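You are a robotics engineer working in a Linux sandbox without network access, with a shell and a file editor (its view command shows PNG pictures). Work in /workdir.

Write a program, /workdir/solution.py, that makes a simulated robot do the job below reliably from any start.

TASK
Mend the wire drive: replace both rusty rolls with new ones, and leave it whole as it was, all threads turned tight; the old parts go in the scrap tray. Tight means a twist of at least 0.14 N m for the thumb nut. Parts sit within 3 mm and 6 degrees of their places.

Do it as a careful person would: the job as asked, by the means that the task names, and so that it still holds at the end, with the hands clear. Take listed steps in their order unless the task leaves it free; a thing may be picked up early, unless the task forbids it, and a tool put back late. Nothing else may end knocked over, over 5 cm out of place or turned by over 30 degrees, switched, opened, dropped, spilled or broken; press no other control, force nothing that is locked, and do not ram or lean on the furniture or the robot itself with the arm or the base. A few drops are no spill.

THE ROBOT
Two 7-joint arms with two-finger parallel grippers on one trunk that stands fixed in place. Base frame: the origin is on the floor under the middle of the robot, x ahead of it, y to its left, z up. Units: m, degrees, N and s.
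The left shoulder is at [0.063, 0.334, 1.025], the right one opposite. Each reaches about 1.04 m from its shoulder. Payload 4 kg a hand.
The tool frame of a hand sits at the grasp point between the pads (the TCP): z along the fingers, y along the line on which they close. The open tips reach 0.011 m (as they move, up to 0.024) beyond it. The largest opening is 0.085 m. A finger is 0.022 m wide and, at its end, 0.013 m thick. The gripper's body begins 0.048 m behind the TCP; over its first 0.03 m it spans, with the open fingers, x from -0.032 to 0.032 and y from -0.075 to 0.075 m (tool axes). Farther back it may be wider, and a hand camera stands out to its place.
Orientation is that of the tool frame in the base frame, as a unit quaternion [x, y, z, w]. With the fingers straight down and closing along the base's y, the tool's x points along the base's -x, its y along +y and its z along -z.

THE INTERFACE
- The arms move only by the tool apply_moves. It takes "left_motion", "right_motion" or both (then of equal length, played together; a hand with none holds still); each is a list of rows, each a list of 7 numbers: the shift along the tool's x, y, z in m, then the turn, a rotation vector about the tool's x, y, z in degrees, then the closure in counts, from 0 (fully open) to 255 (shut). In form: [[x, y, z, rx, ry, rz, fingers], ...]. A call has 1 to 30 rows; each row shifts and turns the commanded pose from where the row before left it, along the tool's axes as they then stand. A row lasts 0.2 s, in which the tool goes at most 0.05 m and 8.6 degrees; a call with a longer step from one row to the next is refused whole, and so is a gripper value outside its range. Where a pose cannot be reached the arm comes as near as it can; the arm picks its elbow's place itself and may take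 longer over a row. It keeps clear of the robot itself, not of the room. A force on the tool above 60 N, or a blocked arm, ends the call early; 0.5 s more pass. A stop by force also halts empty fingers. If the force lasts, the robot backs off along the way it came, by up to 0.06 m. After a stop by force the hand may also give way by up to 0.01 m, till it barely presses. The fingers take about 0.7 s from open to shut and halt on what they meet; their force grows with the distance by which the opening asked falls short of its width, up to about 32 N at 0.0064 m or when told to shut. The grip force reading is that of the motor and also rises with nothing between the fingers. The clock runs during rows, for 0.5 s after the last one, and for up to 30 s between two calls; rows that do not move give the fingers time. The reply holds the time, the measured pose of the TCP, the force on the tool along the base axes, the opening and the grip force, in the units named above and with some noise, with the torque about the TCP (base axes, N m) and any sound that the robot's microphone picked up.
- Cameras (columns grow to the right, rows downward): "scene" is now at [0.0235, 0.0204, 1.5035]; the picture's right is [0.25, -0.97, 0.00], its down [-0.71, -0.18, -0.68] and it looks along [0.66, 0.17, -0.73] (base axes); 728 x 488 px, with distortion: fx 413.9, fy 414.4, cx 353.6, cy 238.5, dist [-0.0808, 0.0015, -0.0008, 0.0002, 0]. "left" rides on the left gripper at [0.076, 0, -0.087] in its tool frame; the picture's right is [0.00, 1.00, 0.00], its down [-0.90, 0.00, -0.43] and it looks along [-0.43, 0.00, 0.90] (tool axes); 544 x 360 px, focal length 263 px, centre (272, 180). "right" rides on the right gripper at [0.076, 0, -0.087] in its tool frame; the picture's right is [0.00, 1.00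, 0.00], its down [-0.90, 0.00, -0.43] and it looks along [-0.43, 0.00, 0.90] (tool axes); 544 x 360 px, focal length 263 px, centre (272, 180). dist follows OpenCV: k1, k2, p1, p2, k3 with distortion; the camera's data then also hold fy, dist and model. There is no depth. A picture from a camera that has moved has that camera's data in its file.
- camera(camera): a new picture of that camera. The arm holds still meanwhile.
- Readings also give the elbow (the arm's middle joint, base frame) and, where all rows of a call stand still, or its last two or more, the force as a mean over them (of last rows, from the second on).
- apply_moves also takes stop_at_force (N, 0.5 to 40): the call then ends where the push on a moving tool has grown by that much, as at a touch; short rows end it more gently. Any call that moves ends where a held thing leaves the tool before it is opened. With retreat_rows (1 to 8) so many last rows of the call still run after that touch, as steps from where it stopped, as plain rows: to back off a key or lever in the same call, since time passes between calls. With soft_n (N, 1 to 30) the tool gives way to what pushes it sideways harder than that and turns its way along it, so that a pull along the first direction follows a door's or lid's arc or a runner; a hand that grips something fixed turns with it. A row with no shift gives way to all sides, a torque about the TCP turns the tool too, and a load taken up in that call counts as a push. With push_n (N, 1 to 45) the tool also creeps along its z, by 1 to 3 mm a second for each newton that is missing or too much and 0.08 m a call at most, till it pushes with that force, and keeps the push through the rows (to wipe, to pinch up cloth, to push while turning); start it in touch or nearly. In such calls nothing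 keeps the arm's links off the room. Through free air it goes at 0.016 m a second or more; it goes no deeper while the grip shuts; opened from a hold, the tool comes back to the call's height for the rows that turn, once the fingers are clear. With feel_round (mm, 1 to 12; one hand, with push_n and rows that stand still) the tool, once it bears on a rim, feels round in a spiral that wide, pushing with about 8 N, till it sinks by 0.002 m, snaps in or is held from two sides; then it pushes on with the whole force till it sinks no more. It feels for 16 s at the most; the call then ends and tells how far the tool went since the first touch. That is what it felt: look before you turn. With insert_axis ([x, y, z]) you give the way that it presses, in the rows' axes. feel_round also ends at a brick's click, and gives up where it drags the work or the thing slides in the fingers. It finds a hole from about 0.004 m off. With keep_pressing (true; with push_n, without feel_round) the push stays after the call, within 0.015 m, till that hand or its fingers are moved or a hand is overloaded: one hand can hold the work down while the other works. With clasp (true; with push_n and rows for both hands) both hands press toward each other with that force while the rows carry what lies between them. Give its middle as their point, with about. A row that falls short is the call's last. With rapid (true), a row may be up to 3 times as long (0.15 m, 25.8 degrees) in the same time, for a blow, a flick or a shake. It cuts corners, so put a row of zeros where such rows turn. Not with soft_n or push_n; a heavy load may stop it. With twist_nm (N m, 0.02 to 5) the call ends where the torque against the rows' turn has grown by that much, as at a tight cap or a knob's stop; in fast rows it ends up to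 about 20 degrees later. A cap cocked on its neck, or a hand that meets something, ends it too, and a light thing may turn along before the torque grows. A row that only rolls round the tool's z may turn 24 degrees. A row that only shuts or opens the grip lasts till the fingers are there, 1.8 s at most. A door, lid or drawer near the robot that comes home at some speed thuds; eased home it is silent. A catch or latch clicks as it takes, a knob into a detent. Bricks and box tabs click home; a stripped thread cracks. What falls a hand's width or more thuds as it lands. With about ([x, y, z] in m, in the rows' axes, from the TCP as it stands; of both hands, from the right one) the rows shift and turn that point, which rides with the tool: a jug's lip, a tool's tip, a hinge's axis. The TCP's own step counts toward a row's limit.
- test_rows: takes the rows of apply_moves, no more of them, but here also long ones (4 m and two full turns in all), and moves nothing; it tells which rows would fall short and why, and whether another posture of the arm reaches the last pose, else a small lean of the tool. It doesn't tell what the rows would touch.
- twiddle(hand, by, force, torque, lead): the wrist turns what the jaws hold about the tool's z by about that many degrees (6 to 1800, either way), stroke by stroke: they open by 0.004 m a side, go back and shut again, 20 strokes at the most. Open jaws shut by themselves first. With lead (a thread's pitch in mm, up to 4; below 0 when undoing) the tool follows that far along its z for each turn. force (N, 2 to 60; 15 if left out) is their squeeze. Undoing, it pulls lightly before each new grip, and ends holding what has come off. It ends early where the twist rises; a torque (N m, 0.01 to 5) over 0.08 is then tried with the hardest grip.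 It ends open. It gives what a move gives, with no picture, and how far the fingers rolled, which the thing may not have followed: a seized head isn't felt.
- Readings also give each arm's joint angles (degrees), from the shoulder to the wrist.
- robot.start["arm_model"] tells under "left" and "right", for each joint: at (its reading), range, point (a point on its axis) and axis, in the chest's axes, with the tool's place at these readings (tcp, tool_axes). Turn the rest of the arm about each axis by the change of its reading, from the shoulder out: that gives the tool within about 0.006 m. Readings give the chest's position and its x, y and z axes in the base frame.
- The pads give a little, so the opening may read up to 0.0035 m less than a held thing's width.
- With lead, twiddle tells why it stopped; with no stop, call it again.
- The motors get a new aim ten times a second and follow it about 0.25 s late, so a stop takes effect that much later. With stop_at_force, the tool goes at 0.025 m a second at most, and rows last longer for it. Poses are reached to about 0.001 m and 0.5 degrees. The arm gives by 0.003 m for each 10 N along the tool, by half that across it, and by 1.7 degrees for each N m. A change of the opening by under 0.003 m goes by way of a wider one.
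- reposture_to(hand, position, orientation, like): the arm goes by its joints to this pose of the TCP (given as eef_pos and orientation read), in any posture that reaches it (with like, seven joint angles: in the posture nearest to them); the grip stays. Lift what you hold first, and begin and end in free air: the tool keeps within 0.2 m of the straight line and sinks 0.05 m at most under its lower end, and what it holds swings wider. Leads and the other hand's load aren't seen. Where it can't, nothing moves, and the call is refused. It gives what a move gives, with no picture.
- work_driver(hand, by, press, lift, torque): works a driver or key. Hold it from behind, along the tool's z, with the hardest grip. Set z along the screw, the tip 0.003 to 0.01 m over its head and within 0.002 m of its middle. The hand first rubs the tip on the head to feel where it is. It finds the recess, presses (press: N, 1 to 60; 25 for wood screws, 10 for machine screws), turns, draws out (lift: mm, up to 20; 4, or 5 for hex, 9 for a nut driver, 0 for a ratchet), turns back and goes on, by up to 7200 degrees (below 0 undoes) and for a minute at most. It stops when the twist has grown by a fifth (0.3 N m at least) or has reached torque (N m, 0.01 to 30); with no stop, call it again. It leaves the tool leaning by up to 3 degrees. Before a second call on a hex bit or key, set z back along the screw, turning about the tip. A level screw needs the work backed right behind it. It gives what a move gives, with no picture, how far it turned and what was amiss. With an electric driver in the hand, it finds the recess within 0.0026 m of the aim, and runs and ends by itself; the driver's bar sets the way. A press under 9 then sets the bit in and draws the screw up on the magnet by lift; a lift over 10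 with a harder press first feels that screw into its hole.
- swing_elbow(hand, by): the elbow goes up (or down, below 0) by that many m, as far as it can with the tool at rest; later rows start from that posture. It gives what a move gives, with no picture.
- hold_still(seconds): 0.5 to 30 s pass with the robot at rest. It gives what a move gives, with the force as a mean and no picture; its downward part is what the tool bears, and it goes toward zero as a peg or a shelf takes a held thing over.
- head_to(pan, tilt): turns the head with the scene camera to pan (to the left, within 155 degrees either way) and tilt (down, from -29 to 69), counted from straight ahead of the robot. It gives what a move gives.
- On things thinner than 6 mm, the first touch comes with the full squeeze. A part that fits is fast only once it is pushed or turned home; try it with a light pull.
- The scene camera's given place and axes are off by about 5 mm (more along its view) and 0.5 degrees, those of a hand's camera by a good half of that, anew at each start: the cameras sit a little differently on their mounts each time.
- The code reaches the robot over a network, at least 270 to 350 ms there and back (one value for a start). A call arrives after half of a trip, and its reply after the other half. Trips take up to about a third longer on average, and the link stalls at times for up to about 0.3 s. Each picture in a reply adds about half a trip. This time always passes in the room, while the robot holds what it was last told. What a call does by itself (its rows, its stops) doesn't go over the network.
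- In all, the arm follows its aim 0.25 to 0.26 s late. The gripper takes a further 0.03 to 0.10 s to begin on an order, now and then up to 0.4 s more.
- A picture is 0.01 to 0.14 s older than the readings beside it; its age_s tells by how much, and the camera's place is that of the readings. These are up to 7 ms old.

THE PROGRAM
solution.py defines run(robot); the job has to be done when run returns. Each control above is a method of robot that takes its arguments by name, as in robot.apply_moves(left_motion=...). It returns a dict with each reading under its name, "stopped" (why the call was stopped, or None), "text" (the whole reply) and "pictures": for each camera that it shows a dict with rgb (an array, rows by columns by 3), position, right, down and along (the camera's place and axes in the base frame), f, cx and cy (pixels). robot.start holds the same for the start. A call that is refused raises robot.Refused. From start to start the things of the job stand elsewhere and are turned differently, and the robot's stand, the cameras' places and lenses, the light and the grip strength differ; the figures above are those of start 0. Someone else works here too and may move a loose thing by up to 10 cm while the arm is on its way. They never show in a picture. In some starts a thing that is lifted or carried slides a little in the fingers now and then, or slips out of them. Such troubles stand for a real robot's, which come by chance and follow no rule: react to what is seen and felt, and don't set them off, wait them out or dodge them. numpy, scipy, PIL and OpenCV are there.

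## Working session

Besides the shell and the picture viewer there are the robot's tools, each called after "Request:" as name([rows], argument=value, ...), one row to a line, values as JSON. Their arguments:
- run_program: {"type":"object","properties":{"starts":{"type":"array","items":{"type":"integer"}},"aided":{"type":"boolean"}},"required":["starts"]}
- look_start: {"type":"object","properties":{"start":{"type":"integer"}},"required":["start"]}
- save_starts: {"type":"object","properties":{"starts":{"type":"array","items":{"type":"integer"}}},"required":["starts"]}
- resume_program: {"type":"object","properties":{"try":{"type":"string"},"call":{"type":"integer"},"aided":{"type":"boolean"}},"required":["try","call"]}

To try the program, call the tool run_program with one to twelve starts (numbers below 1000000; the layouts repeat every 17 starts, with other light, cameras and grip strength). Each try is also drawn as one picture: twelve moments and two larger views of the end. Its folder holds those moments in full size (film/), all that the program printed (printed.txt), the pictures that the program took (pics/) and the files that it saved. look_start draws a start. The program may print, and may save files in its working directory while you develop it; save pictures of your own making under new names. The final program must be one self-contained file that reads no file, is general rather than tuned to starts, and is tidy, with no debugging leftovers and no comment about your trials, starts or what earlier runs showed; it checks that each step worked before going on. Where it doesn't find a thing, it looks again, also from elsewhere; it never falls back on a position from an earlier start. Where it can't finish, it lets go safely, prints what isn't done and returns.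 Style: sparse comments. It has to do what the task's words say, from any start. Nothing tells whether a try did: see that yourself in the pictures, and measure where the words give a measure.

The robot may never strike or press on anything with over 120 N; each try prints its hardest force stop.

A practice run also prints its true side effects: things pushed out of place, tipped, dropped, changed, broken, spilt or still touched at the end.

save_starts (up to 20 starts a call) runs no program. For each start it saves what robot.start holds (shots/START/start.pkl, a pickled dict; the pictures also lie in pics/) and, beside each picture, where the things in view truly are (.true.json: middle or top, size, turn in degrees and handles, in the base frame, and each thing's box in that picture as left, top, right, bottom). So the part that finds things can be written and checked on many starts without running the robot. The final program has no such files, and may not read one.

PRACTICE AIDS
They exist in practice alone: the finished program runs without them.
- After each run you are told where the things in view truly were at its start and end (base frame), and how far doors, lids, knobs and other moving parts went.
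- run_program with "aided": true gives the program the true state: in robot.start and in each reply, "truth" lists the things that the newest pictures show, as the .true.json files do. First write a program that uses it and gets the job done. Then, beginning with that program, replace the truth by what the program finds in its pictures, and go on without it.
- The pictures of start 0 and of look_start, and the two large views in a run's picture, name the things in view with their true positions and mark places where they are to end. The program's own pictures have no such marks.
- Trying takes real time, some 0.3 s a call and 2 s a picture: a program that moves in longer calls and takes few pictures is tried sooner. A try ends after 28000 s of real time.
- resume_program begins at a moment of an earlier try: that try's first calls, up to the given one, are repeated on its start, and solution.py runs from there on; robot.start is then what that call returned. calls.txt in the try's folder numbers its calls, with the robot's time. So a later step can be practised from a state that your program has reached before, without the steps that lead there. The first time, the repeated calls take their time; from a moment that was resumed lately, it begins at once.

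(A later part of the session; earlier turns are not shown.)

View /workdir/tmp/z.png

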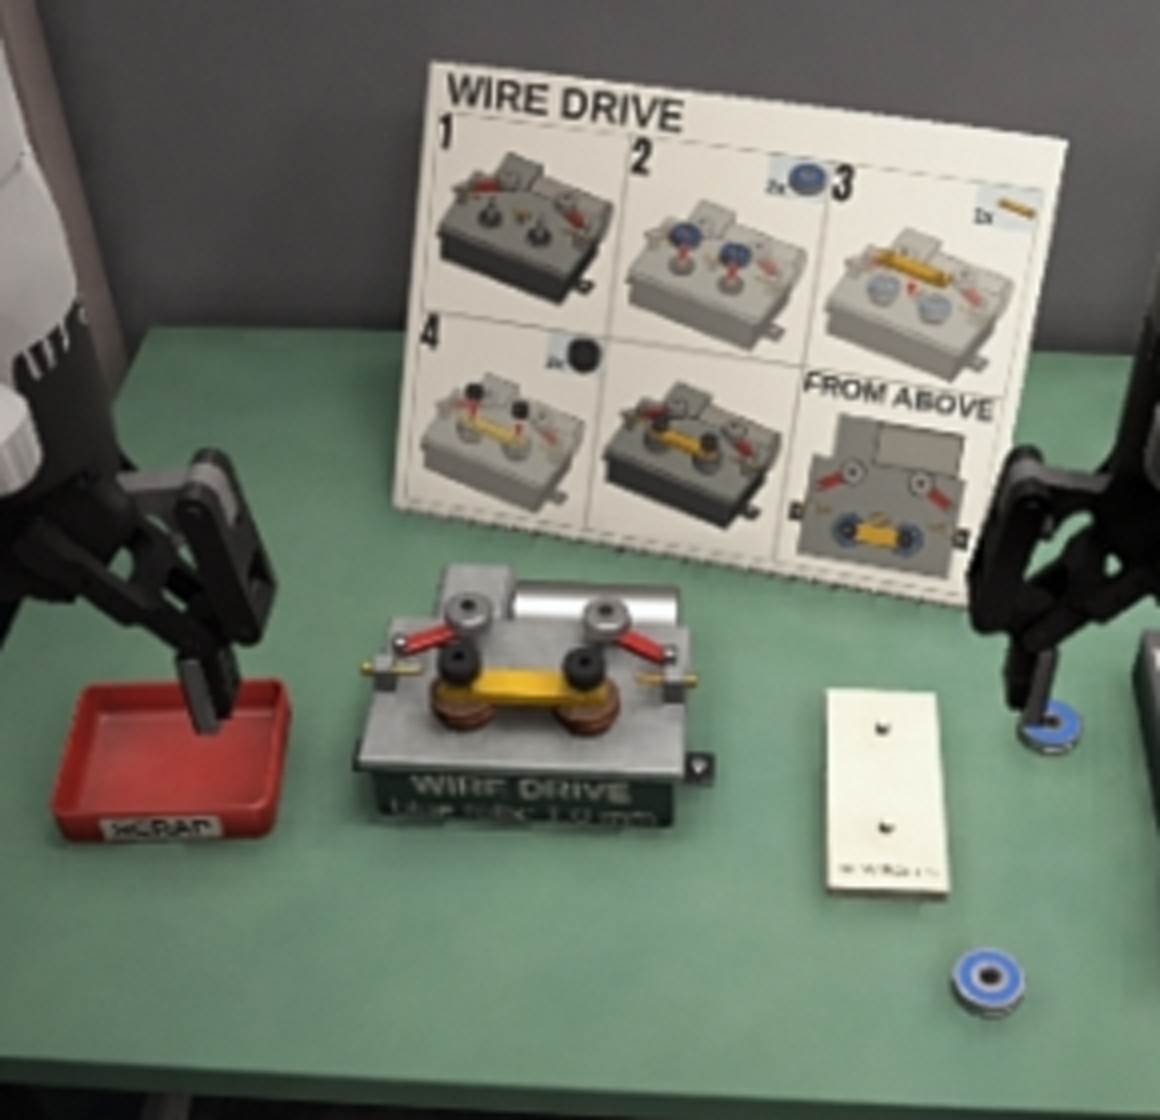

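```bash
cd /workdir; python3 -c "
import json,pickle,numpy as np
for i in range(17):
    s=pickle.load(open(f'shots/{i}/start.pkl','rb'))
    d={}
    for c in ('scene','left','right'):
        for t in json.load(open(f'shots/{i}/pics/000_{c}.true.json'))['things']:
            d[(t['name'],tuple(t.get('centre',t.get('top'))))]=t
    bar=[t for k,t in d.items() if k[0]=='keeper bar'][0]
    a=np.radians(bar['yaw']+90); R=np.array([[np.cos(a),-np.sin(a)],[np.sin(a),np.cos(a)]])
    print(i,bar['centre'],bar['yaw'],end=' | ')
    for k,t in d.items():
        if k[0] in('new roll','scrap tray','roll board'): print(k[0][:7],np.round(R.T@(np.array(k[1][:2])-bar['centre'][:2]),3),k[1][2],t['tilt'],t['foot_top_z'] if t['tilt'] else '',end='; ')
    print()
"
cat > lib0.py <<'EOF'
import numpy as np, cv2, math
from scipy.spatial.transform import Rotation as Rot
def down(yaw, lean=0.0):
    return Rot.from_euler('z',yaw,degrees=True)*Rot.from_quat([0,1,0,0])*Rot.from_euler('y',lean,degrees=True)
class Arm:
    def __init__(s,robot,side):
        s.robot=robot; s.side=side; s.last=robot.start; s.g=0
    @property
    def p(s): return np.array(s.last[s.side+'_eef_pos'])
    @property
    def R(s): return Rot.from_quat(s.last[s.side+'_orientation'])
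    def rows(s,p,R,step=0.045,ang=8.0,g=None):
        p0,R0=s.p,s.R
        rv=(R0.inv()*R).as_rotvec()
        n=max(1,math.ceil(np.linalg.norm(p-p0)/step),math.ceil(np.degrees(np.linalg.norm(rv))/ang))
        out=[]
        for i in range(n):
            Ri=R0*Rot.from_rotvec(rv*i/n)
            out.append([*map(float,Ri.inv().apply((p-p0)/n)),*map(float,np.degrees(rv/n)),s.g if g is None else g])
        return out
    def go(s,p,R,step=0.045,g=None,**kw):
        if g is not None: s.g=g
        rows=s.rows(np.array(p,float),R,step)
        for i in range(0,len(rows),30):
            s.last=s.robot.apply_moves(**{s.side+'_motion':rows[i:i+30]},**kw)
        return s.last
EOF
cat lib0.py > solution.py; cat >> solution.py <<'EOF'
def run(robot):
    print(robot.start['truth'])
    L=Arm(robot,'left')
    T=robot.start['truth']
    T=T['things'] if isinstance(T,dict) else T
    bar=[t for t in T if t['name']=='keeper bar'][0]
    c=np.array(bar['centre'])
    r=L.go([c[0]-0.02,c[1],0.98],down(0))
    print(r['text']); print(r.keys(), r['pictures'].keys())
    r=robot.camera(camera='left'); print(r['text'])
    r=L.go([c[0],c[1],0.89],down(0)); r=robot.camera(camera='left')
    r=L.go([c[0]+0.06,c[1],0.90],down(0,25)); print(r['text']);r=robot.camera(camera='left')
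    r=L.go([c[0]-0.06,c[1],0.90],down(0,0)); r=robot.camera(camera='left')
    r=L.go([c[0]-0.06,c[1],0.86],down(0,-35)); r=robot.camera(camera='left')
    r=L.go([c[0],c[1],0.92],down(0,0));
    r=L.go([c[0],c[1]+0.036,0.88],down(-90,0)); print(r['text']);r=robot.camera(camera='left')
    r=L.go([c[0],c[1]+0.036,0.98],down(-90,0));
    r=L.go([c[0],c[1]+0.036,0.98],down(0,0));
    r=L.go([c[0],c[1]-0.036,0.98],down(90,0));
    r=L.go([c[0],c[1]-0.036,0.88],down(90,0)); print(r['text']);r=robot.camera(camera='left')
    r=L.go([c[0],c[1]-0.036,0.98],down(90,0));
EOF
```

```text
0 [0.704, 0.17, 0.819] -90.0 | new rol [-0.068 -0.137] 0.746 0 ; new rol [-0.085  0.019] 0.746 0 ; scrap t [-0.082  0.173] 0.755 0 ; 
1 [0.704, 0.22, 0.819] -90.0 | new rol [ 0.015 -0.286] 0.746 0 ; new rol [-0.058 -0.063] 0.746 0 ; scrap t [-0.049  0.213] 0.755 0 ; roll bo [-0.003 -0.215] 0.75 0 ; 
2 [0.704, 0.12, 0.819] -90.0 | new rol [-0.166 -0.245] 0.746 0 ; new rol [-0.102 -0.025] 0.746 0 ; scrap t [-0.099  0.173] 0.755 0 ; roll bo [-0.003 -0.215] 0.75 0 ; 
3 [0.704, 0.17, 0.819] -90.0 | new rol [-0.015 -0.216] 0.758 0 ; new rol [-0.07   0.024] 0.746 0 ; scrap t [0.01  0.262] 0.755 0 ; 
4 [0.704, 0.12, 0.819] -90.0 | new rol [ 0.056 -0.321] 0.746 0 ; new rol [-0.142 -0.269] 0.746 0 ; roll bo [-0.003 -0.215] 0.75 0 ; 
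5 [0.704, 0.32, 0.819] -90.0 | new rol [ 0.028 -0.125] 0.748 7 [0.739, 0.757]; new rol [-0.104  0.003] 0.746 0 ; scrap t [0.011 0.234] 0.755 0 ; 
6 [0.704, 0.12, 0.819] -90.0 | new rol [-0.157 -0.208] 0.746 0 ; new rol [-0.106 -0.05 ] 0.746 0 ; scrap t [0.023 0.219] 0.755 0 ; roll bo [-0.003 -0.215] 0.75 0 ; 
7 [0.704, 0.17, 0.819] -90.0 | new rol [-0.135 -0.073] 0.746 0 ; new rol [-0.059 -0.126] 0.746 0 ; scrap t [0.008 0.244] 0.755 0 ; roll bo [-0.003 -0.215] 0.75 0 ; 
8 [0.704, 0.12, 0.819] -90.0 | new rol [-0.031 -0.253] 0.758 0 ; new rol [-0.101 -0.06 ] 0.746 0 ; scrap t [-0.085  0.148] 0.755 0 ; roll bo [-0.046 -0.23 ] 0.75 0 ; 
9 [0.654, -0.483, 0.819] -135.0 | new rol [-0.085 -0.287] 0.758 0 ; new rol [-0.139  0.057] 0.746 0 ; roll bo [-0.012 -0.255] 0.75 0 ; 
10 [0.548, -0.519, 0.819] -135.0 | new rol [-0.134 -0.078] 0.746 0 ; new rol [-0.047 -0.315] 0.746 0 ; roll bo [-0.004 -0.216] 0.75 0 ; 
11 [0.704, 0.07, 0.819] -90.0 | new rol [-0.062 -0.041] 0.746 0 ; new rol [-0.072 -0.126] 0.746 0 ; 
12 [0.704, 0.12, 0.819] -90.0 | new rol [-0.11  -0.161] 0.752 20 [0.738, 0.766]; new rol [-0.132  0.024] 0.746 0 ; roll bo [-0.091 -0.231] 0.75 0 ; scrap t [0.043 0.231] 0.755 0 ; 
13 [0.512, -0.483, 0.819] -135.0 | new rol [-0.134 -0.018] 0.746 0 ; new rol [ 0.047 -0.218] 0.756 37 [0.735, 0.778]; roll bo [ 0.007 -0.184] 0.75 0 ; scrap t [-0.1    0.211] 0.755 0 ; 
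14 [0.704, 0.17, 0.819] -90.0 | new rol [-0.106 -0.065] 0.746 0 ; new rol [-0.142 -0.225] 0.746 0 ; roll bo [-0.003 -0.215] 0.75 0 ; scrap t [-0.039  0.187] 0.755 0 ; 
15 [0.704, 0.12, 0.819] -90.0 | new rol [-0.085  0.014] 0.746 0 ; new rol [ 0.024 -0.29 ] 0.746 0 ; scrap t [0.049 0.233] 0.755 0 ; roll bo [-0.003 -0.215] 0.75 0 ; 
16 [0.653, -0.342, 0.819] -135.0 | new rol [0.011 0.117] 0.75 14 [0.739, 0.761]; new rol [ 0.049 -0.171] 0.758 0 ; roll bo [-0.021 -0.181] 0.75 0 ; 
```

Request:
run_program(starts=[0], aided=true)

```text
start 0: the program ran to its end; ended at 26 s after 19 calls; force stops 0; side effects: none; picture: runs/002_start0/film.png
truly, at the start (base frame, m): new roll middle [0.636, 0.033, 0.746], turned -52.0 degrees; new roll middle [0.619, 0.189, 0.746], turned -20.0 degrees; keeper bar middle [0.704, 0.17, 0.819], turned -90.0 degrees; thumb nut middle [0.704, 0.206, 0.833], turned -90.0 degrees; thumb nut middle [0.704, 0.134, 0.833], turned -90.0 degrees; rusty roll middle [0.704, 0.206, 0.809], turned -90.0 degrees; rusty roll middle [0.704, 0.134, 0.809], turned -90.0 degrees; scrap top [0.622, 0.343, 0.744], turned -66.0 degrees; scrap tray middle [0.622, 0.343, 0.755], turned -66.0 degrees
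truly, at the end (base frame, m): new roll middle [0.636, 0.033, 0.746], turned -52.0 degrees; new roll middle [0.619, 0.189, 0.746], turned -20.0 degrees; keeper bar middle [0.704, 0.17, 0.819], turned -90.0 degrees; thumb nut middle [0.704, 0.206, 0.833], turned -90.0 degrees; thumb nut middle [0.704, 0.134, 0.833], turned -90.0 degrees; rusty roll middle [0.704, 0.206, 0.809], turned -90.0 degrees; rusty roll middle [0.704, 0.134, 0.809], turned -90.0 degrees; scrap top [0.622, 0.343, 0.744], turned -66.0 degrees; scrap tray middle [0.622, 0.343, 0.755], turned -66.0 degrees; roll board middle [0.701, -0.045, 0.75], turned -90.0 degrees; leaflet middle [1.042, 0.162, 0.873], turned -98.0 degrees
.0
left_joint angles: [28.8, 75.9, 97.2, 32.4, -88.1, 108.7, -175.0]
left_elbow: [0.4222, 0.1432, 1.1205]
left hand out of reach, approached as far as the arm can: row 1 (row 1: joint 7 at its end (1 is at the shoulder); short by 0.007 m and 3.0 degrees)
right_eef_pos: [0.3751, -0.0282, 1.0874]
right_orientation: [0.0, 1.0, 0.0, 0.0]
right_force: [-0.5, 0.1, -0.5]
right_ft_torque: [0.0, 0.0, -0.01]
right_grip_width: 0.0852
right_finger_force: 0.0
right_joint angles: [43.5, 17.0, -0.1, 78.5, 0.0, 84.4, 136.4]
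right_elbow: [0.151, -0.2497, 1.4272]
left joints allow a turn about the tool's z of: [350.0, 0.0]
chest position: [0.0002, -0.0, 1.0248]
chest axes: [[1.0, 0.0, 0.0], [0.0, 1.0, 0.0], [0.0, 0.0, 1.0]]
head pan, tilt: [14.4, 47.0]
time_s: 15.7
left_eef_pos: [0.7023, 0.2053, 0.8798]
left_orientation: [0.71, 0.705, 0.0, -0.003]
left_force: [-0.3, 0.5, -0.9]
left_ft_torque: [-0.03, 0.03, -0.05]
left_grip_width: 0.0852
left_finger_force: 0.2
left_joint angles: [33.2, 73.2, 88.8, 48.6, -76.2, 100.3, -73.2]
left_elbow: [0.406, 0.1169, 1.1384]
right_eef_pos: [0.3751, -0.0282, 1.0873]
right_orientation: [0.0, 1.0, 0.0, 0.0]
right_force: [0.4, -0.8, 0.3]
right_ft_torque: [-0.01, 0.02, 0.01]
right_grip_width: 0.0852
right_finger_force: 0.1
right_joint angles: [43.5, 17.1, -0.1, 78.5, 0.0, 84.4, 136.4]
right_elbow: [0.151, -0.2497, 1.4272]
left joints allow a turn about the tool's z of: [250.0, -100.0]
chest position: [0.0002, -0.0, 1.0248]
chest axes: [[1.0, 0.0, 0.0], [0.0, 1.0, 0.0], [0.0, 0.0, 1.0]]
head pan, tilt: [14.4, 47.0]
time_s: 24.4
left_eef_pos: [0.7028, 0.203, 0.9786]
left_orientation: [-0.043, 0.999, 0.0, 0.0]
left_force: [0.0, -0.2, 0.7]
left_ft_torque: [-0.02, 0.01, 0.0]
left_grip_width: 0.0852
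left_finger_force: 0.1
left_joint angles: [28.0, 68.6, 99.4, 34.6, -85.0, 112.7, -175.5]
left_elbow: [0.4163, 0.1561, 1.1761]
left hand out of reach, approached as far as the arm can: row 1 (row 1: joint 7 at its end (1 is at the shoulder); short by 0.011 m and 7.0 degrees)
right_eef_pos: [0.3751, -0.0282, 1.0873]
right_orientation: [0.0, 1.0, 0.0, 0.0]
right_force: [0.0, -0.5, 1.5]
right_ft_torque: [0.01, -0.01, 0.01]
right_grip_width: 0.0852
right_finger_force: 0.1
right_joint angles: [43.5, 17.1, -0.1, 78.5, 0.0, 84.4, 136.4]
right_elbow: [0.151, -0.2497, 1.4272]
left joints allow a turn about the tool's z of: [350.0, 0.0]
chest position: [0.0002, -0.0, 1.0248]
chest axes: [[1.0, 0.0, 0.0], [0.0, 1.0, 0.0], [0.0, 0.0, 1.0]]
head pan, tilt: [14.4, 47.0]
```

```bash
cd /workdir; ls runs/002_start0 runs/002_start0/pics; cat runs/002_start0/calls.txt | cut -c1-250; head -c 3500 runs/002_start0/printed.txt | tail -c 2000
```

```text
runs/002_start0:
calls.txt
film
film.png
pics
printed.txt
solution.py

runs/002_start0/pics:
000_left.json
000_left.png
000_right.json
000_right.png
000_scene.json
000_scene.png
002_left.json
002_left.png
004_left.json
004_left.png
007_left.json
007_left.png
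009_left.json
009_left.png
011_left.json
011_left.png
015_left.json
015_left.png
022_left.json
022_left.png
1 2.2 s apply_moves
2 2.6 s camera
3 4.2 s apply_moves
4 4.6 s camera
5 6.4 s apply_moves
6 6.7 s camera
7 8.3 s apply_moves
8 8.6 s camera
9 9.8 s apply_moves
10 10.2 s camera
11 12.5 s apply_moves
12 15.7 s apply_moves
13 16.1 s camera
14 17.7 s apply_moves
15 21.3 s apply_moves
16 23.3 s apply_moves
17 24.4 s apply_moves
18 24.7 s camera
19 26.0 s apply_moves
0.1504, 1.24]
right_eef_pos: [0.3751, -0.0281, 1.0873]
right_orientation: [0.0, 1.0, 0.0, 0.0]
right_force: [0.1, -0.1, 0.2]
right_ft_torque: [0.05, 0.01, -0.04]
right_grip_width: 0.0852
right_finger_force: 0.0
right_joint angles: [43.6, 17.1, -0.1, 78.5, 0.0, 84.4, 136.4]
right_elbow: [0.151, -0.2497, 1.4272]
left joints allow a turn about the tool's z of: [360.0, 0.0]
chest position: [0.0002, -0.0, 1.0248]
chest axes: [[1.0, -0.0001, 0.0], [0.0001, 1.0, 0.0], [0.0, 0.0, 1.0]]
head pan, tilt: [14.4, 47.0]
dict_keys(['stopped', 'text', 'time_s', 'left_eef_pos', 'left_orientation', 'left_force', 'left_ft_torque', 'left_grip_width', 'left_finger_force', 'left_joint angles', 'left_elbow', 'right_eef_pos', 'right_orientation', 'right_force', 'right_ft_torque', 'right_grip_width', 'right_finger_force', 'right_joint angles', 'right_elbow', "left joints allow a turn about the tool's z of", 'chest position', 'chest axes', 'head pan, tilt', 'truth', 'pictures']) dict_keys([])
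taken
time_s: 6.4
left_eef_pos: [0.712, 0.1679, 0.8909]
left_orientation: [0.002, 1.0, -0.001, -0.026]
left_force: [0.0, -0.4, 0.2]
left_ft_torque: [-0.01, 0.0, 0.02]
left_grip_width: 0.0852
left_finger_force: 0.0
left_joint angles: [28.8, 75.9, 97.2, 32.4, -88.1, 108.7, -175.0]
left_elbow: [0.4222, 0.1432, 1.1205]
left hand out of reach, approached as far as the arm can: row 1 (row 1: joint 7 at its end (1 is at the shoulder); short by 0.007 m and 3.0 degrees)
right_eef_pos: [0.3751, -0.0282, 1.0874]
right_orientation: [0.0, 1.0, 0.0, 0.0]
right_force: [-0.5, 0.1, -0.5]
right_ft_torque: [0.0, 0.0, -0.01]
right_grip_width: 0.0852
right_finger_force: 0.0
right_joint angles: [43.5, 17.0, -0.1, 78.5, 0.0, 84.4, 136.4]
right_elbow: [0.151, -0.2497, 1.4272]
left joints allow a turn about the tool's z of: [350.0, 0.0]
chest position: [0.0002, -0.0, 1.0248]
chest axes: [[1.0, 0.0, 0.0], [0.0, 1.0, 0.0], [0.0, 0.0, 1.0]]
head pan, tilt: [14.4, 47.0]
time_s: 15.7
left_eef_pos: [0.7023, 0.2053, 0.8798]
left_orien
```

View /workdir/runs/002_start0/film.png

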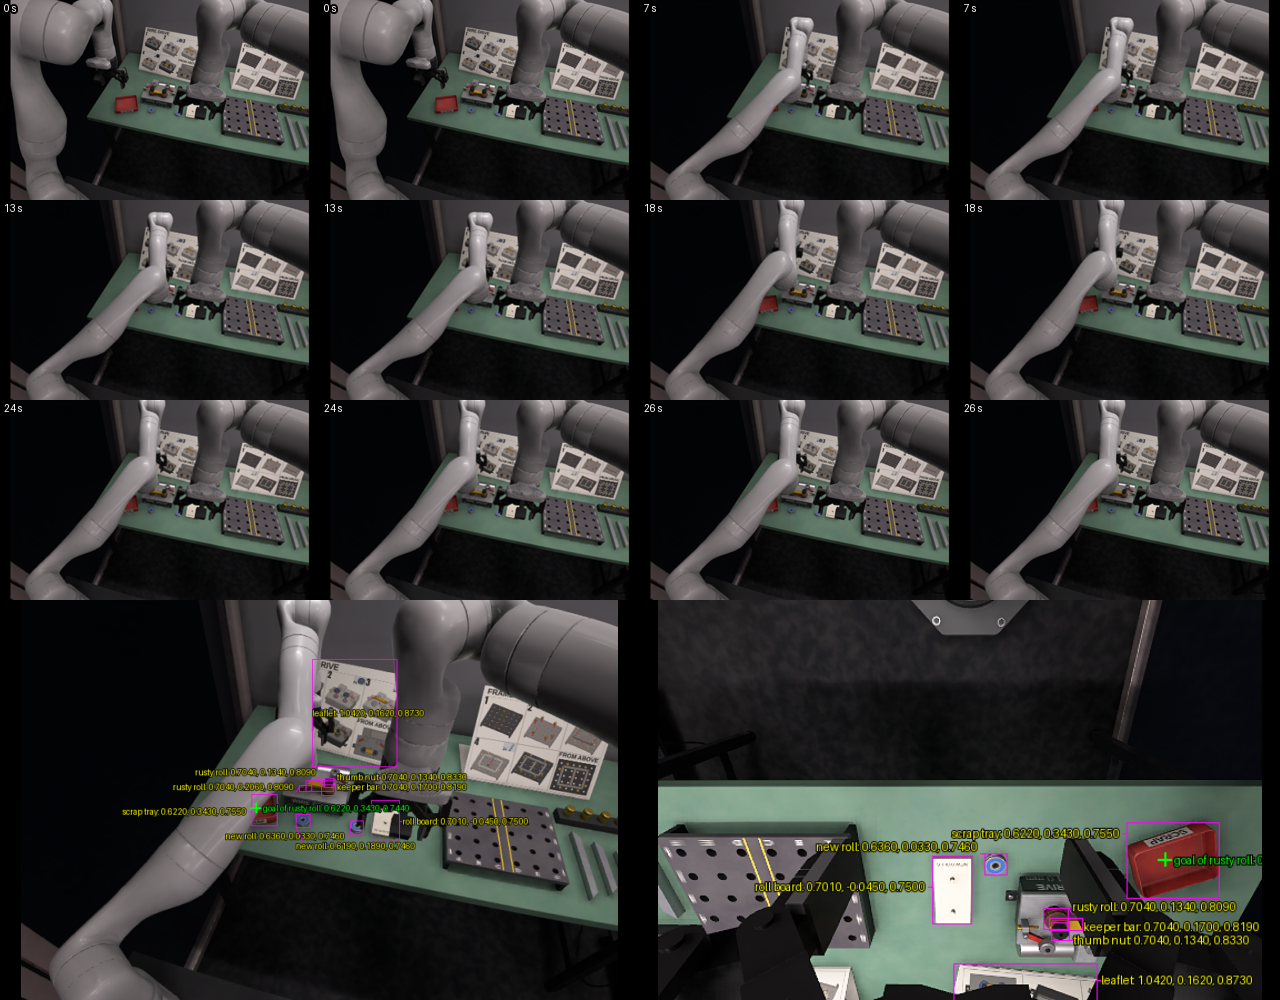

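```bash
cd /workdir; cat > mont.py <<'EOF'
import sys,cv2,numpy as np
def mont(files,out,cols=2,scale=1.5,crop=None):
    ims=[]
    for f in files:
        a=cv2.imread(f) if isinstance(f,str) else f
        if crop: a=a[crop[1]:crop[3],crop[0]:crop[2]]
        a=cv2.resize(a,None,fx=scale,fy=scale,interpolation=cv2.INTER_CUBIC)
        if isinstance(f,str): cv2.putText(a,'/'.join(f.split('/')[-3::2]),(4,14),0,0.5,(0,255,255),1)
        ims.append(a)
    h=max(i.shape[0] for i in ims); w=max(i.shape[1] for i in ims)
    ims=[np.pad(i,((0,h-i.shape[0]),(0,w-i.shape[1]),(0,0))) for i in ims]
    while len(ims)%cols: ims.append(np.zeros_like(ims[0]))
    cv2.imwrite(out,np.vstack([np.hstack(ims[k:k+cols]) for k in range(0,len(ims),cols)]))
if __name__=='__main__':
    mont(sys.argv[3:],'tmp/m.png',int(sys.argv[1]),float(sys.argv[2]))
EOF
python3 mont.py 2 1.6 runs/002_start0/pics/{002,004,007,009,011,015}_left.png
```

```text
(no output)
```

View /workdir/tmp/m.png

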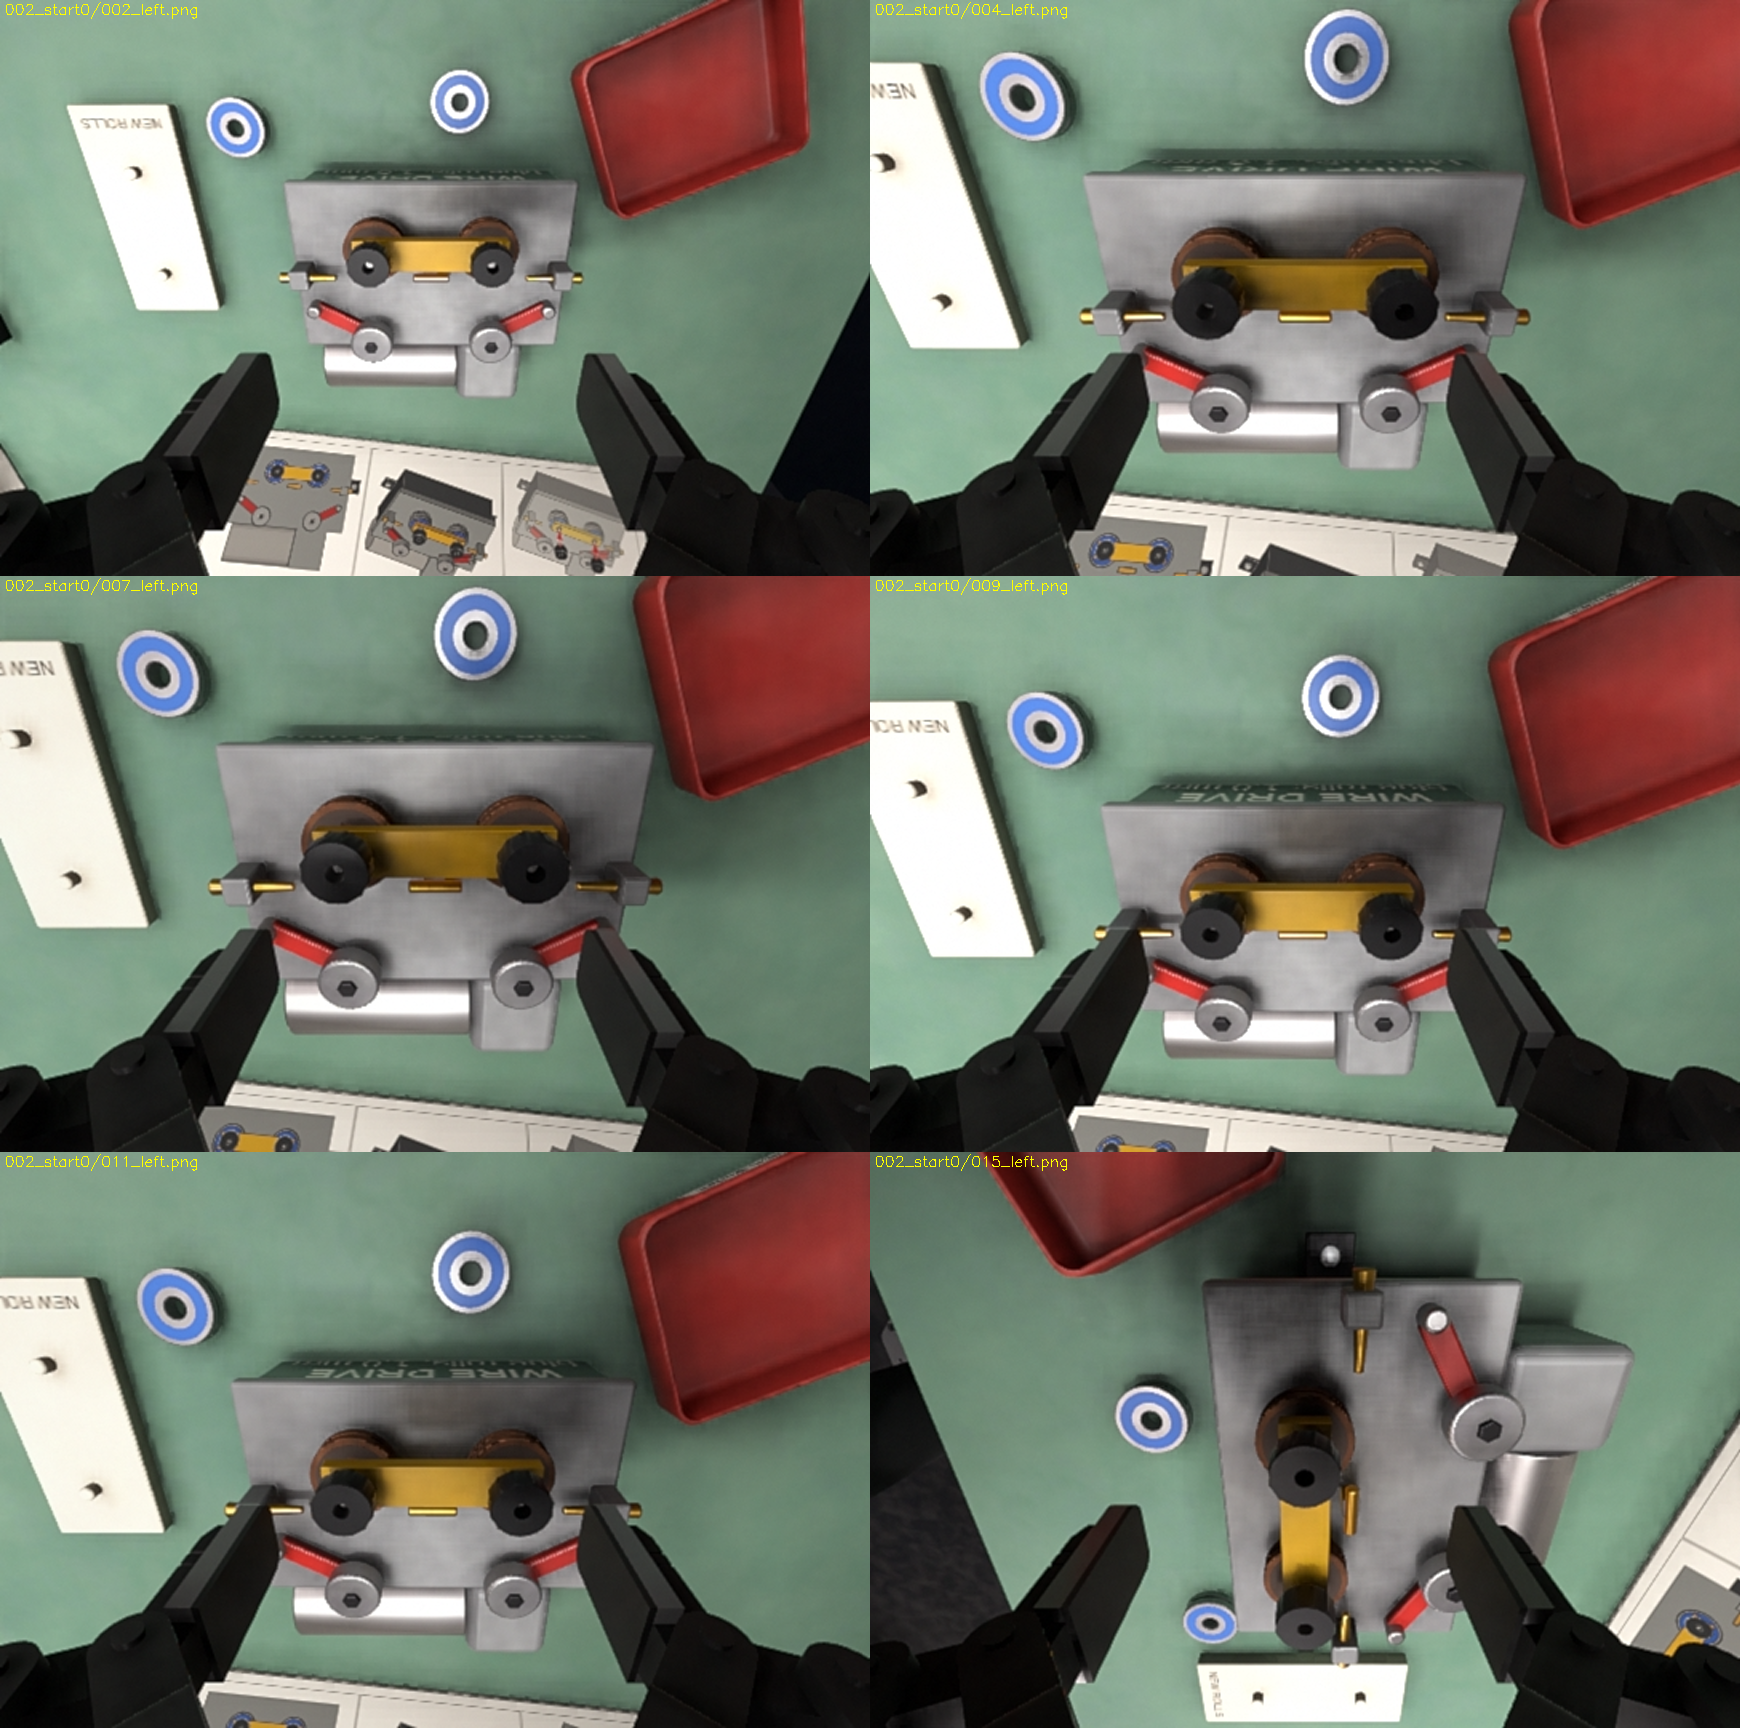

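```bash
cd /workdir; cat > lib0.py <<'EOF'
import numpy as np, cv2, math
from scipy.spatial.transform import Rotation as Rot
def down(yaw, lean=0.0):
    return Rot.from_euler('z',yaw,degrees=True)*Rot.from_quat([0,1,0,0])*Rot.from_euler('y',lean,degrees=True)
def rodr(a,t):
    K=np.array([[0,-a[2],a[1]],[a[2],0,-a[0]],[-a[1],a[0],0]])
    return np.eye(3)+math.sin(t)*K+(1-math.cos(t))*K@K
class Kin:
    def __init__(s,start,side):
        m=start['arm_model'][side]; c=np.array(start['chest position'])
        s.q0=np.array(m['at']); s.rng=np.array(m['range']); s.pt=np.array(m['point'])+c
        s.ax=np.array(m['axis']); s.ax/=np.linalg.norm(s.ax,axis=1)[:,None]
        s.tcp=np.array(m['tcp'])+c; s.R0=Rot.from_matrix(np.array(m['tool_axes']).T).as_matrix()
    def fk(s,q):
        R=np.eye(3); t=np.zeros(3); P=[];A=[]
        for i in range(7):
            P.append(R@s.pt[i]+t); A.append(R@s.ax[i])
            Ri=rodr(s.ax[i],math.radians(q[i]-s.q0[i]))
            t=t+R@(s.pt[i]-Ri@s.pt[i]); R=R@Ri
        return R@s.tcp+t,R@s.R0,np.array(P),np.array(A)
    def ik(s,p,R,q,it=60):
        q=np.array(q,float); Rm=R.as_matrix()
        for k in range(it):
            x,Rx,P,A=s.fk(q)
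            e=np.r_[p-x,0.3*Rot.from_matrix(Rm@Rx.T).as_rotvec(),-0.01*math.radians(q[2])]
            J=np.vstack([np.cross(A,x-P).T,0.3*A.T,0.01*np.eye(7)[2]])
            d=np.linalg.solve(J.T@J+1e-5*np.eye(7),J.T@e)
            d*=min(1,0.4/max(1e-9,np.abs(d).max()))
            q=q+np.degrees(d); q[6]=(q[6]+180)%360-180
            q[:6]=np.clip(q[:6],s.rng[:6,0],s.rng[:6,1])
            if np.abs(d).max()<1e-4: break
        return q,np.linalg.norm(e[:6])
class Arm:
    def __init__(s,robot,side):
        s.robot=robot; s.side=side; s.last=robot.start; s.g=0
    @property
    def p(s): return np.array(s.last[s.side+'_eef_pos'])
    @property
    def q(s): return np.array(s.last[s.side+'_joint angles'])
    @property
    def R(s): return Rot.from_quat(s.last[s.side+'_orientation'])
    def rows(s,p,R,step=0.045,ang=8.0,g=None):
        p0,R0=s.p,s.R
        rv=(R0.inv()*R).as_rotvec()
        n=max(1,math.ceil(np.linalg.norm(p-p0)/step),math.ceil(np.degrees(np.linalg.norm(rv))/ang))
        out=[]
        for i in range(n):
            Ri=R0*Rot.from_rotvec(rv*i/n)
            out.append([*map(float,Ri.inv().apply((p-p0)/n)),*map(float,np.degrees(rv/n)),s.g if g is None else g])
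        return out
    def raw(s,rows,**kw):
        s.last=s.robot.apply_moves(**{s.side+'_motion':rows},**kw); return s.last
    def go(s,p,R,step=0.045,g=None,**kw):
        if g is not None: s.g=g
        rows=s.rows(np.array(p,float),R,step)
        for i in range(0,len(rows),30): s.raw(rows[i:i+30],**kw)
        return s.last
    def grip(s,g):
        s.g=g; return s.raw([[0,0,0,0,0,0,g]])
    def call(s,name,**kw):
        s.last=getattr(s.robot,name)(hand=s.side,**kw); return s.last
    def show(s,tag=''):
        other='left' if s.side=='right' else 'right'
        print('#',tag,' | '.join(l.replace(s.side+'_','') for l in s.last['text'].split('\n') if not l.startswith((other,'chest','head',s.side+'_elbow'))))
EOF
python3 -c "
from lib0 import *
import pickle
s=pickle.load(open('shots/0/start.pkl','rb'))
K=Kin(s,'left')
print(K.fk([33.2, 73.2, 88.8, 48.6, -76.2, 100.3, -73.2])[0])
np.set_printoptions(precision=3,suppress=True)
for p in ([.704,.206,.84],[.704,.034,.84],[.704,.034,.92],[.704,.034,.98],[.5,.1,.76],[.35,.55,1.05],[.6,-0.1,.764]):
  for yaw in (-90,90,0):
    print(p,yaw,K.ik(np.array(p),down(yaw),[20,50,0,60,0,70,0]))
K=Kin(s,'right')
for yaw in (-90,90,0): print(K.ik(np.array([.654,-.48,.84]),down(yaw),[0,50,0,60,0,70,0]))
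"
cat lib0.py > solution.py; cat >> solution.py <<'EOF'
def run(robot):
    L=Arm(robot,'left'); K=Kin(robot.start,'left')
    T=robot.start['truth']
    nuts=[np.array(t['centre']) for t in T if t['name']=='thumb nut']
    c=nuts[0]
    def truth(r):
        print('   T:',[(t['name'],t['centre'],t['yaw'],t['tilt']) for t in r['truth'] if t['name'] in('thumb nut','keeper bar','rusty roll')])
    R=down(-90); p=np.array([c[0],c[1],0.95])
    q,e=K.ik(p,R,[20,50,0,60,0,70,0])
    L.call('reposture_to',position=list(p),orientation=list(R.as_quat()),like=list(q)); L.show('repost')
    print(q)
    L.go([c[0],c[1],0.88],R,g=130); L.show()
    robot.camera(camera='left')
    L.go([c[0],c[1],0.828+0.024],R); L.show()
    robot.camera(camera='left')
    for i in range(6):
        L.call('twiddle',by=-720,lead=-1.0,force=20); L.show('twiddle')
        truth(robot.camera(camera='left'))
        if L.last['left_grip_width']<0.028: break
    L.g=255
    L.go(L.p+[0,0,0.04],L.R); L.show()
    truth(robot.camera(camera='left'))
EOF
```

```text
[0.70230943 0.20553744 0.88009802]
[0.704, 0.206, 0.84] -90 (array([  10.79 ,   58.035,    0.001,   50.152,   -0.011,   71.812,
       -100.785]), np.float64(1.828967910821874e-08))
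[0.704, 0.206, 0.84] 90 (array([10.789, 58.04 , -0.001, 50.141, -0.01 , 71.818, 79.215]), np.float64(1.4424681237799202e-08))
[0.704, 0.206, 0.84] 0 (array([ 10.791,  58.038,  -0.001,  50.146,  -0.01 ,  71.815, 169.214]), np.float64(1.5935581772153058e-08))
[0.704, 0.034, 0.84] -90 (array([  24.588,   69.806,    0.001,   23.957,   -0.013,   86.237,
       -114.584]), np.float64(2.086146215819131e-08))
[0.704, 0.034, 0.84] 90 (array([24.586, 69.814, -0.   , 23.937, -0.011, 86.248, 65.416]), np.float64(1.5593656968166696e-08))
[0.704, 0.034, 0.84] 0 (array([ 24.588,  69.812,  -0.001,  23.943,  -0.011,  86.244, 155.415]), np.float64(1.1792365243867368e-08))
[0.704, 0.034, 0.92] -90 (array([  24.581,   81.025,    0.063,    2.   ,   -0.081,  117.   ,
       -114.595]), np.float64(0.11558018701364974))
[0.704, 0.034, 0.92] 90 (array([ 24.58 ,  81.084,   0.063,   2.   ,  -0.082, 117.   ,  65.406]), np.float64(0.11379691590539537))
[0.704, 0.034, 0.92] 0 (array([ 24.581,  77.982,   0.038,   2.   ,  -0.058, 114.762, 155.402]), np.float64(0.15949645827897904))
[0.704, 0.034, 0.98] -90 (array([  24.567,   81.744,    0.101,    2.   ,   -0.13 ,  117.   ,
       -114.612]), np.float64(0.22150474077797075))
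[0.704, 0.034, 0.98] 90 (array([ 24.593,  76.926,   0.062,   2.   ,  -0.07 , 117.   ,  65.416]), np.float64(0.037110842745554706))
[0.704, 0.034, 0.98] 0 (array([ 24.601,  75.215,   0.055,   2.   ,  -0.056, 117.   , 155.431]), np.float64(0.0376538630971586))
[0.5, 0.1, 0.76] -90 (array([  27.461,   45.996,    0.001,   95.984,   -0.01 ,   38.019,
       -117.453]), np.float64(1.9408646852682907e-08))
[0.5, 0.1, 0.76] 90 (array([27.458, 45.998, -0.001, 95.979, -0.008, 38.022, 62.547]), np.float64(1.2002539567326676e-08))
[0.5, 0.1, 0.76] 0 (array([ 27.46 ,  45.998,  -0.001,  95.98 ,  -0.008,  38.021, 152.545]), np.float64(1.464144592907573e-08))
[0.35, 0.55, 1.05] -90 (array([-37.409,   8.237,   0.001,  96.832,  -0.006,  74.93 , -52.585]), np.float64(9.0800003673844e-09))
[0.35, 0.55, 1.05] 90 (array([-37.406,   8.24 ,   0.   ,  96.829,  -0.006,  74.931, 127.412]), np.float64(3.2764894376474203e-09))
[0.35, 0.55, 1.05] 0 (array([ -37.406,    8.237,    0.   ,   96.832,   -0.006,   74.93 ,
       -142.588]), np.float64(4.514548529826852e-09))
[0.6, -0.1, 0.764] -90 (array([  38.435,   69.001,    0.001,   39.963,   -0.012,   71.035,
       -128.43 ]), np.float64(2.701935483982103e-08))
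[0.6, -0.1, 0.764] 90 (array([38.433, 69.006, -0.   , 39.952, -0.011, 71.041, 51.571]), np.float64(1.1221751992729203e-08))
[0.6, -0.1, 0.764] 0 (array([ 38.435,  69.005,  -0.   ,  39.953,  -0.011,  71.04 , 141.569]), np.float64(1.0142963051582063e-08))
(array([-14.298,  51.556,  -0.001,  64.254,  -0.006,  64.192, 104.313]), np.float64(3.096251757504767e-08))
(array([-14.296,  51.547,   0.001,  64.273,  -0.007,  64.182, -75.687]), np.float64(2.342420417359351e-08))
(array([ -14.294,   51.552,    0.001,   64.261,   -0.007,   64.188,
       -165.69 ]), np.float64(1.9636339083408145e-08))
```

Request:
run_program(starts=[0], aided=true)

```text
start 0: the program ran to its end; ended at 234 s after 15 calls; force stops 0; side effects: wd nut0 is still touched; picture: runs/003_start0/film.png
truly, at the start (base frame, m): new roll middle [0.636, 0.033, 0.746], turned -52.0 degrees; new roll middle [0.619, 0.189, 0.746], turned -20.0 degrees; keeper bar middle [0.704, 0.17, 0.819], turned -90.0 degrees; thumb nut middle [0.704, 0.206, 0.833], turned -90.0 degrees; thumb nut middle [0.704, 0.134, 0.833], turned -90.0 degrees; rusty roll middle [0.704, 0.206, 0.809], turned -90.0 degrees; rusty roll middle [0.704, 0.134, 0.809], turned -90.0 degrees; scrap top [0.622, 0.343, 0.744], turned -66.0 degrees; scrap tray middle [0.622, 0.343, 0.755], turned -66.0 degrees
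truly, at the end (base frame, m): new roll middle [0.636, 0.033, 0.746], turned -52.0 degrees; new roll middle [0.619, 0.189, 0.746], turned -20.0 degrees; keeper bar middle [0.704, 0.17, 0.819], turned -90.0 degrees; thumb nut middle [0.703, 0.206, 0.883], turned -21.0 degrees; thumb nut middle [0.704, 0.134, 0.833], turned -90.0 degrees; rusty roll middle [0.704, 0.206, 0.809], turned -90.0 degrees; rusty roll middle [0.704, 0.134, 0.809], turned -90.0 degrees; scrap top [0.622, 0.343, 0.744], turned -66.0 degrees; scrap tray middle [0.622, 0.343, 0.755], turned -66.0 degrees; roll board middle [0.701, -0.045, 0.75], turned -90.0 degrees; leaflet middle [1.042, 0.162, 0.873], turned -98.0 degrees
('thumb nut', [0.704, 0.134, 0.833], -90.0, 0), ('rusty roll', [0.704, 0.206, 0.809], -90.0, 0), ('rusty roll', [0.704, 0.134, 0.809], -90.0, 0)]
# twiddle time_s: 141.9 | eef_pos: [0.7041, 0.2061, 0.856] | orientation: [0.17, 0.985, -0.003, -0.001] | force: [0.0, 0.1, -1.3] | mean force: [0.15, -0.09, -0.07] | ft_torque: [0.05, 0.0, 0.03] | grip_width: 0.039 | finger_force: 0.0 | joint angles: [21.2, 58.9, 29.8, 49.4, -26.3, 77.1, -158.6] | fingers rolled: -720.0 | strokes: 5
   T: [('keeper bar', [0.704, 0.17, 0.819], -90.0, 0), ('thumb nut', [0.704, 0.206, 0.836], 160.0, 0), ('thumb nut', [0.704, 0.134, 0.833], -90.0, 0), ('rusty roll', [0.704, 0.206, 0.809], -90.0, 0), ('rusty roll', [0.704, 0.134, 0.809], -90.0, 0)]
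# twiddle time_s: 211.4 | eef_pos: [0.704, 0.2057, 0.8593] | orientation: [0.175, 0.985, 0.003, 0.001] | force: [-0.2, 0.8, -0.6] | mean force: [-0.08, 0.12, -0.25] | ft_torque: [-0.03, 0.03, -0.05] | grip_width: 0.039 | finger_force: 0.2 | joint angles: [22.1, 58.6, 31.2, 49.9, -26.7, 76.9, -158.1] | fingers rolled: -720.0 | strokes: 5
   T: [('keeper bar', [0.704, 0.17, 0.819], -90.0, 0), ('thumb nut', [0.704, 0.206, 0.838], 159.0, 0), ('thumb nut', [0.704, 0.134, 0.833], -90.0, 0), ('rusty roll', [0.704, 0.206, 0.809], -90.0, 0), ('rusty roll', [0.704, 0.134, 0.809], -90.0, 0)]
# twiddle time_s: 231.0 | eef_pos: [0.7031, 0.2052, 0.8645] | orientation: [0.175, 0.984, 0.003, 0.001] | force: [0.4, 0.7, -0.7] | ft_torque: [0.01, 0.01, 0.0] | grip_width: 0.0259 | finger_force: 31.9 | joint angles: [22.2, 58.2, 31.3, 49.7, -26.6, 77.4, -158.1] | fingers rolled: -180.0 | strokes: 2 | stopped: it has come off its thread and is still held
   T: [('keeper bar', [0.704, 0.17, 0.819], -90.0, 0), ('thumb nut', [0.704, 0.205, 0.844], -21.0, 1), ('thumb nut', [0.704, 0.134, 0.833], -90.0, 0), ('rusty roll', [0.704, 0.206, 0.809], -90.0, 0), ('rusty roll', [0.704, 0.134, 0.809], -90.0, 0)]
#  time_s: 233.3 | eef_pos: [0.7026, 0.2055, 0.9035] | orientation: [0.175, 0.984, 0.003, 0.001] | force: [-0.1, 0.5, -0.9] | ft_torque: [0.01, 0.0, 0.03] | grip_width: 0.0259 | finger_force: 32.5 | joint angles: [21.7, 56.4, 31.8, 46.1, -25.8, 82.5, -159.1] | left joints allow a turn about the tool's z of: [360.0, -20.0]
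   T: [('keeper bar', [0.704, 0.17, 0.819], -90.0, 0), ('thumb nut', [0.703, 0.206, 0.883], -21.0, 1), ('thumb nut', [0.704, 0.134, 0.833], -90.0, 0), ('rusty roll', [0.704, 0.206, 0.809], -90.0, 0), ('rusty roll', [0.704, 0.134, 0.809], -90.0, 0)]
```

```bash
cd /workdir; head -9 runs/003_start0/printed.txt; ls runs/003_start0/pics/*.png; python3 mont.py 2 1.3 $(ls runs/003_start0/pics/*_left.png | sed -n '2,4p;$p')
```

```text
# repost time_s: 4.0 | eef_pos: [0.7044, 0.206, 0.9494] | orientation: [0.708, 0.706, 0.001, -0.002] | force: [-0.4, 0.4, 0.7] | ft_torque: [0.0, -0.01, 0.0] | grip_width: 0.0852 | finger_force: 0.0 | joint angles: [11.2, 54.4, 1.0, 37.4, -0.7, 88.2, -100.4]
[ 1.07896174e+01  5.42484258e+01  3.11895445e-04  3.77933545e+01
 -1.12783851e-02  8.79573161e+01 -1.00785229e+02]
#  time_s: 5.4 | eef_pos: [0.7033, 0.2068, 0.8805] | orientation: [0.708, 0.706, -0.002, 0.003] | force: [0.3, 0.7, -0.1] | ft_torque: [-0.03, -0.01, 0.02] | grip_width: 0.0419 | finger_force: 0.0 | joint angles: [11.0, 55.7, 1.1, 47.5, -1.2, 76.6, -100.0] | left joints allow a turn about the tool's z of: [300.0, -80.0]
#  time_s: 7.1 | eef_pos: [0.7047, 0.2059, 0.8515] | orientation: [0.705, 0.71, 0.0, -0.001] | force: [0.7, -0.6, -0.9] | ft_torque: [-0.02, -0.03, 0.0] | grip_width: 0.0419 | finger_force: 0.1 | joint angles: [11.4, 57.5, 1.5, 49.0, -1.2, 73.5, -100.7] | left joints allow a turn about the tool's z of: [300.0, -90.0]
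# twiddle time_s: 70.2 | eef_pos: [0.7037, 0.2064, 0.8537] | orientation: [0.169, 0.986, -0.007, -0.002] | force: [0.7, 0.2, 0.2] | mean force: [-0.13, 0.07, 0.12] | ft_torque: [0.03, -0.01, 0.02] | grip_width: 0.039 | finger_force: 0.2 | joint angles: [19.4, 58.5, 25.3, 49.4, -22.8, 76.2, -160.3] | fingers rolled: -611.0 | strokes: 5
   T: [('keeper bar', [0.704, 0.17, 0.819], -90.0, 0), ('thumb nut', [0.704, 0.206, 0.834], 161.0, 0), ('thumb nut', [0.704, 0.134, 0.833], -90.0, 0), ('rusty roll', [0.704, 0.206, 0.809], -90.0, 0), ('rusty roll', [0.704, 0.134, 0.809], -90.0, 0)]
# twiddle time_s: 141.9 | eef_pos: [0.7041, 0.2061, 0.856] | orientation: [0.17, 0.985, -0.003, -0.001] | force: [0.0, 0.1, -1.3] | mean force: [0.15, -0.09, -0.07] | ft_torque: [0.05, 0.0, 0.03] | grip_width: 0.039 | finger_force: 0.0 | joint angles: [21.2, 58.9, 29.8, 49.4, -26.3, 77.1, -158.6] | fingers rolled: -720.0 | strokes: 5
   T: [('keeper bar', [0.704, 0.17, 0.819], -90.0, 0), ('thumb nut', [0.704, 0.206, 0.836], 160.0, 0), ('thumb nut', [0.704, 0.134, 0.833], -90.0, 0), ('rusty roll', [0.704, 0.206, 0.809], -90.0, 0), ('rusty roll', [0.704, 0.134, 0.809], -90.0, 0)]
runs/003_start0/pics/000_left.png
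runs/003_start0/pics/000_right.png
runs/003_start0/pics/000_scene.png
runs/003_start0/pics/004_left.png
runs/003_start0/pics/006_left.png
runs/003_start0/pics/009_left.png
runs/003_start0/pics/012_left.png
runs/003_start0/pics/015_left.png
runs/003_start0/pics/018_left.png
runs/003_start0/pics/020_left.png
```

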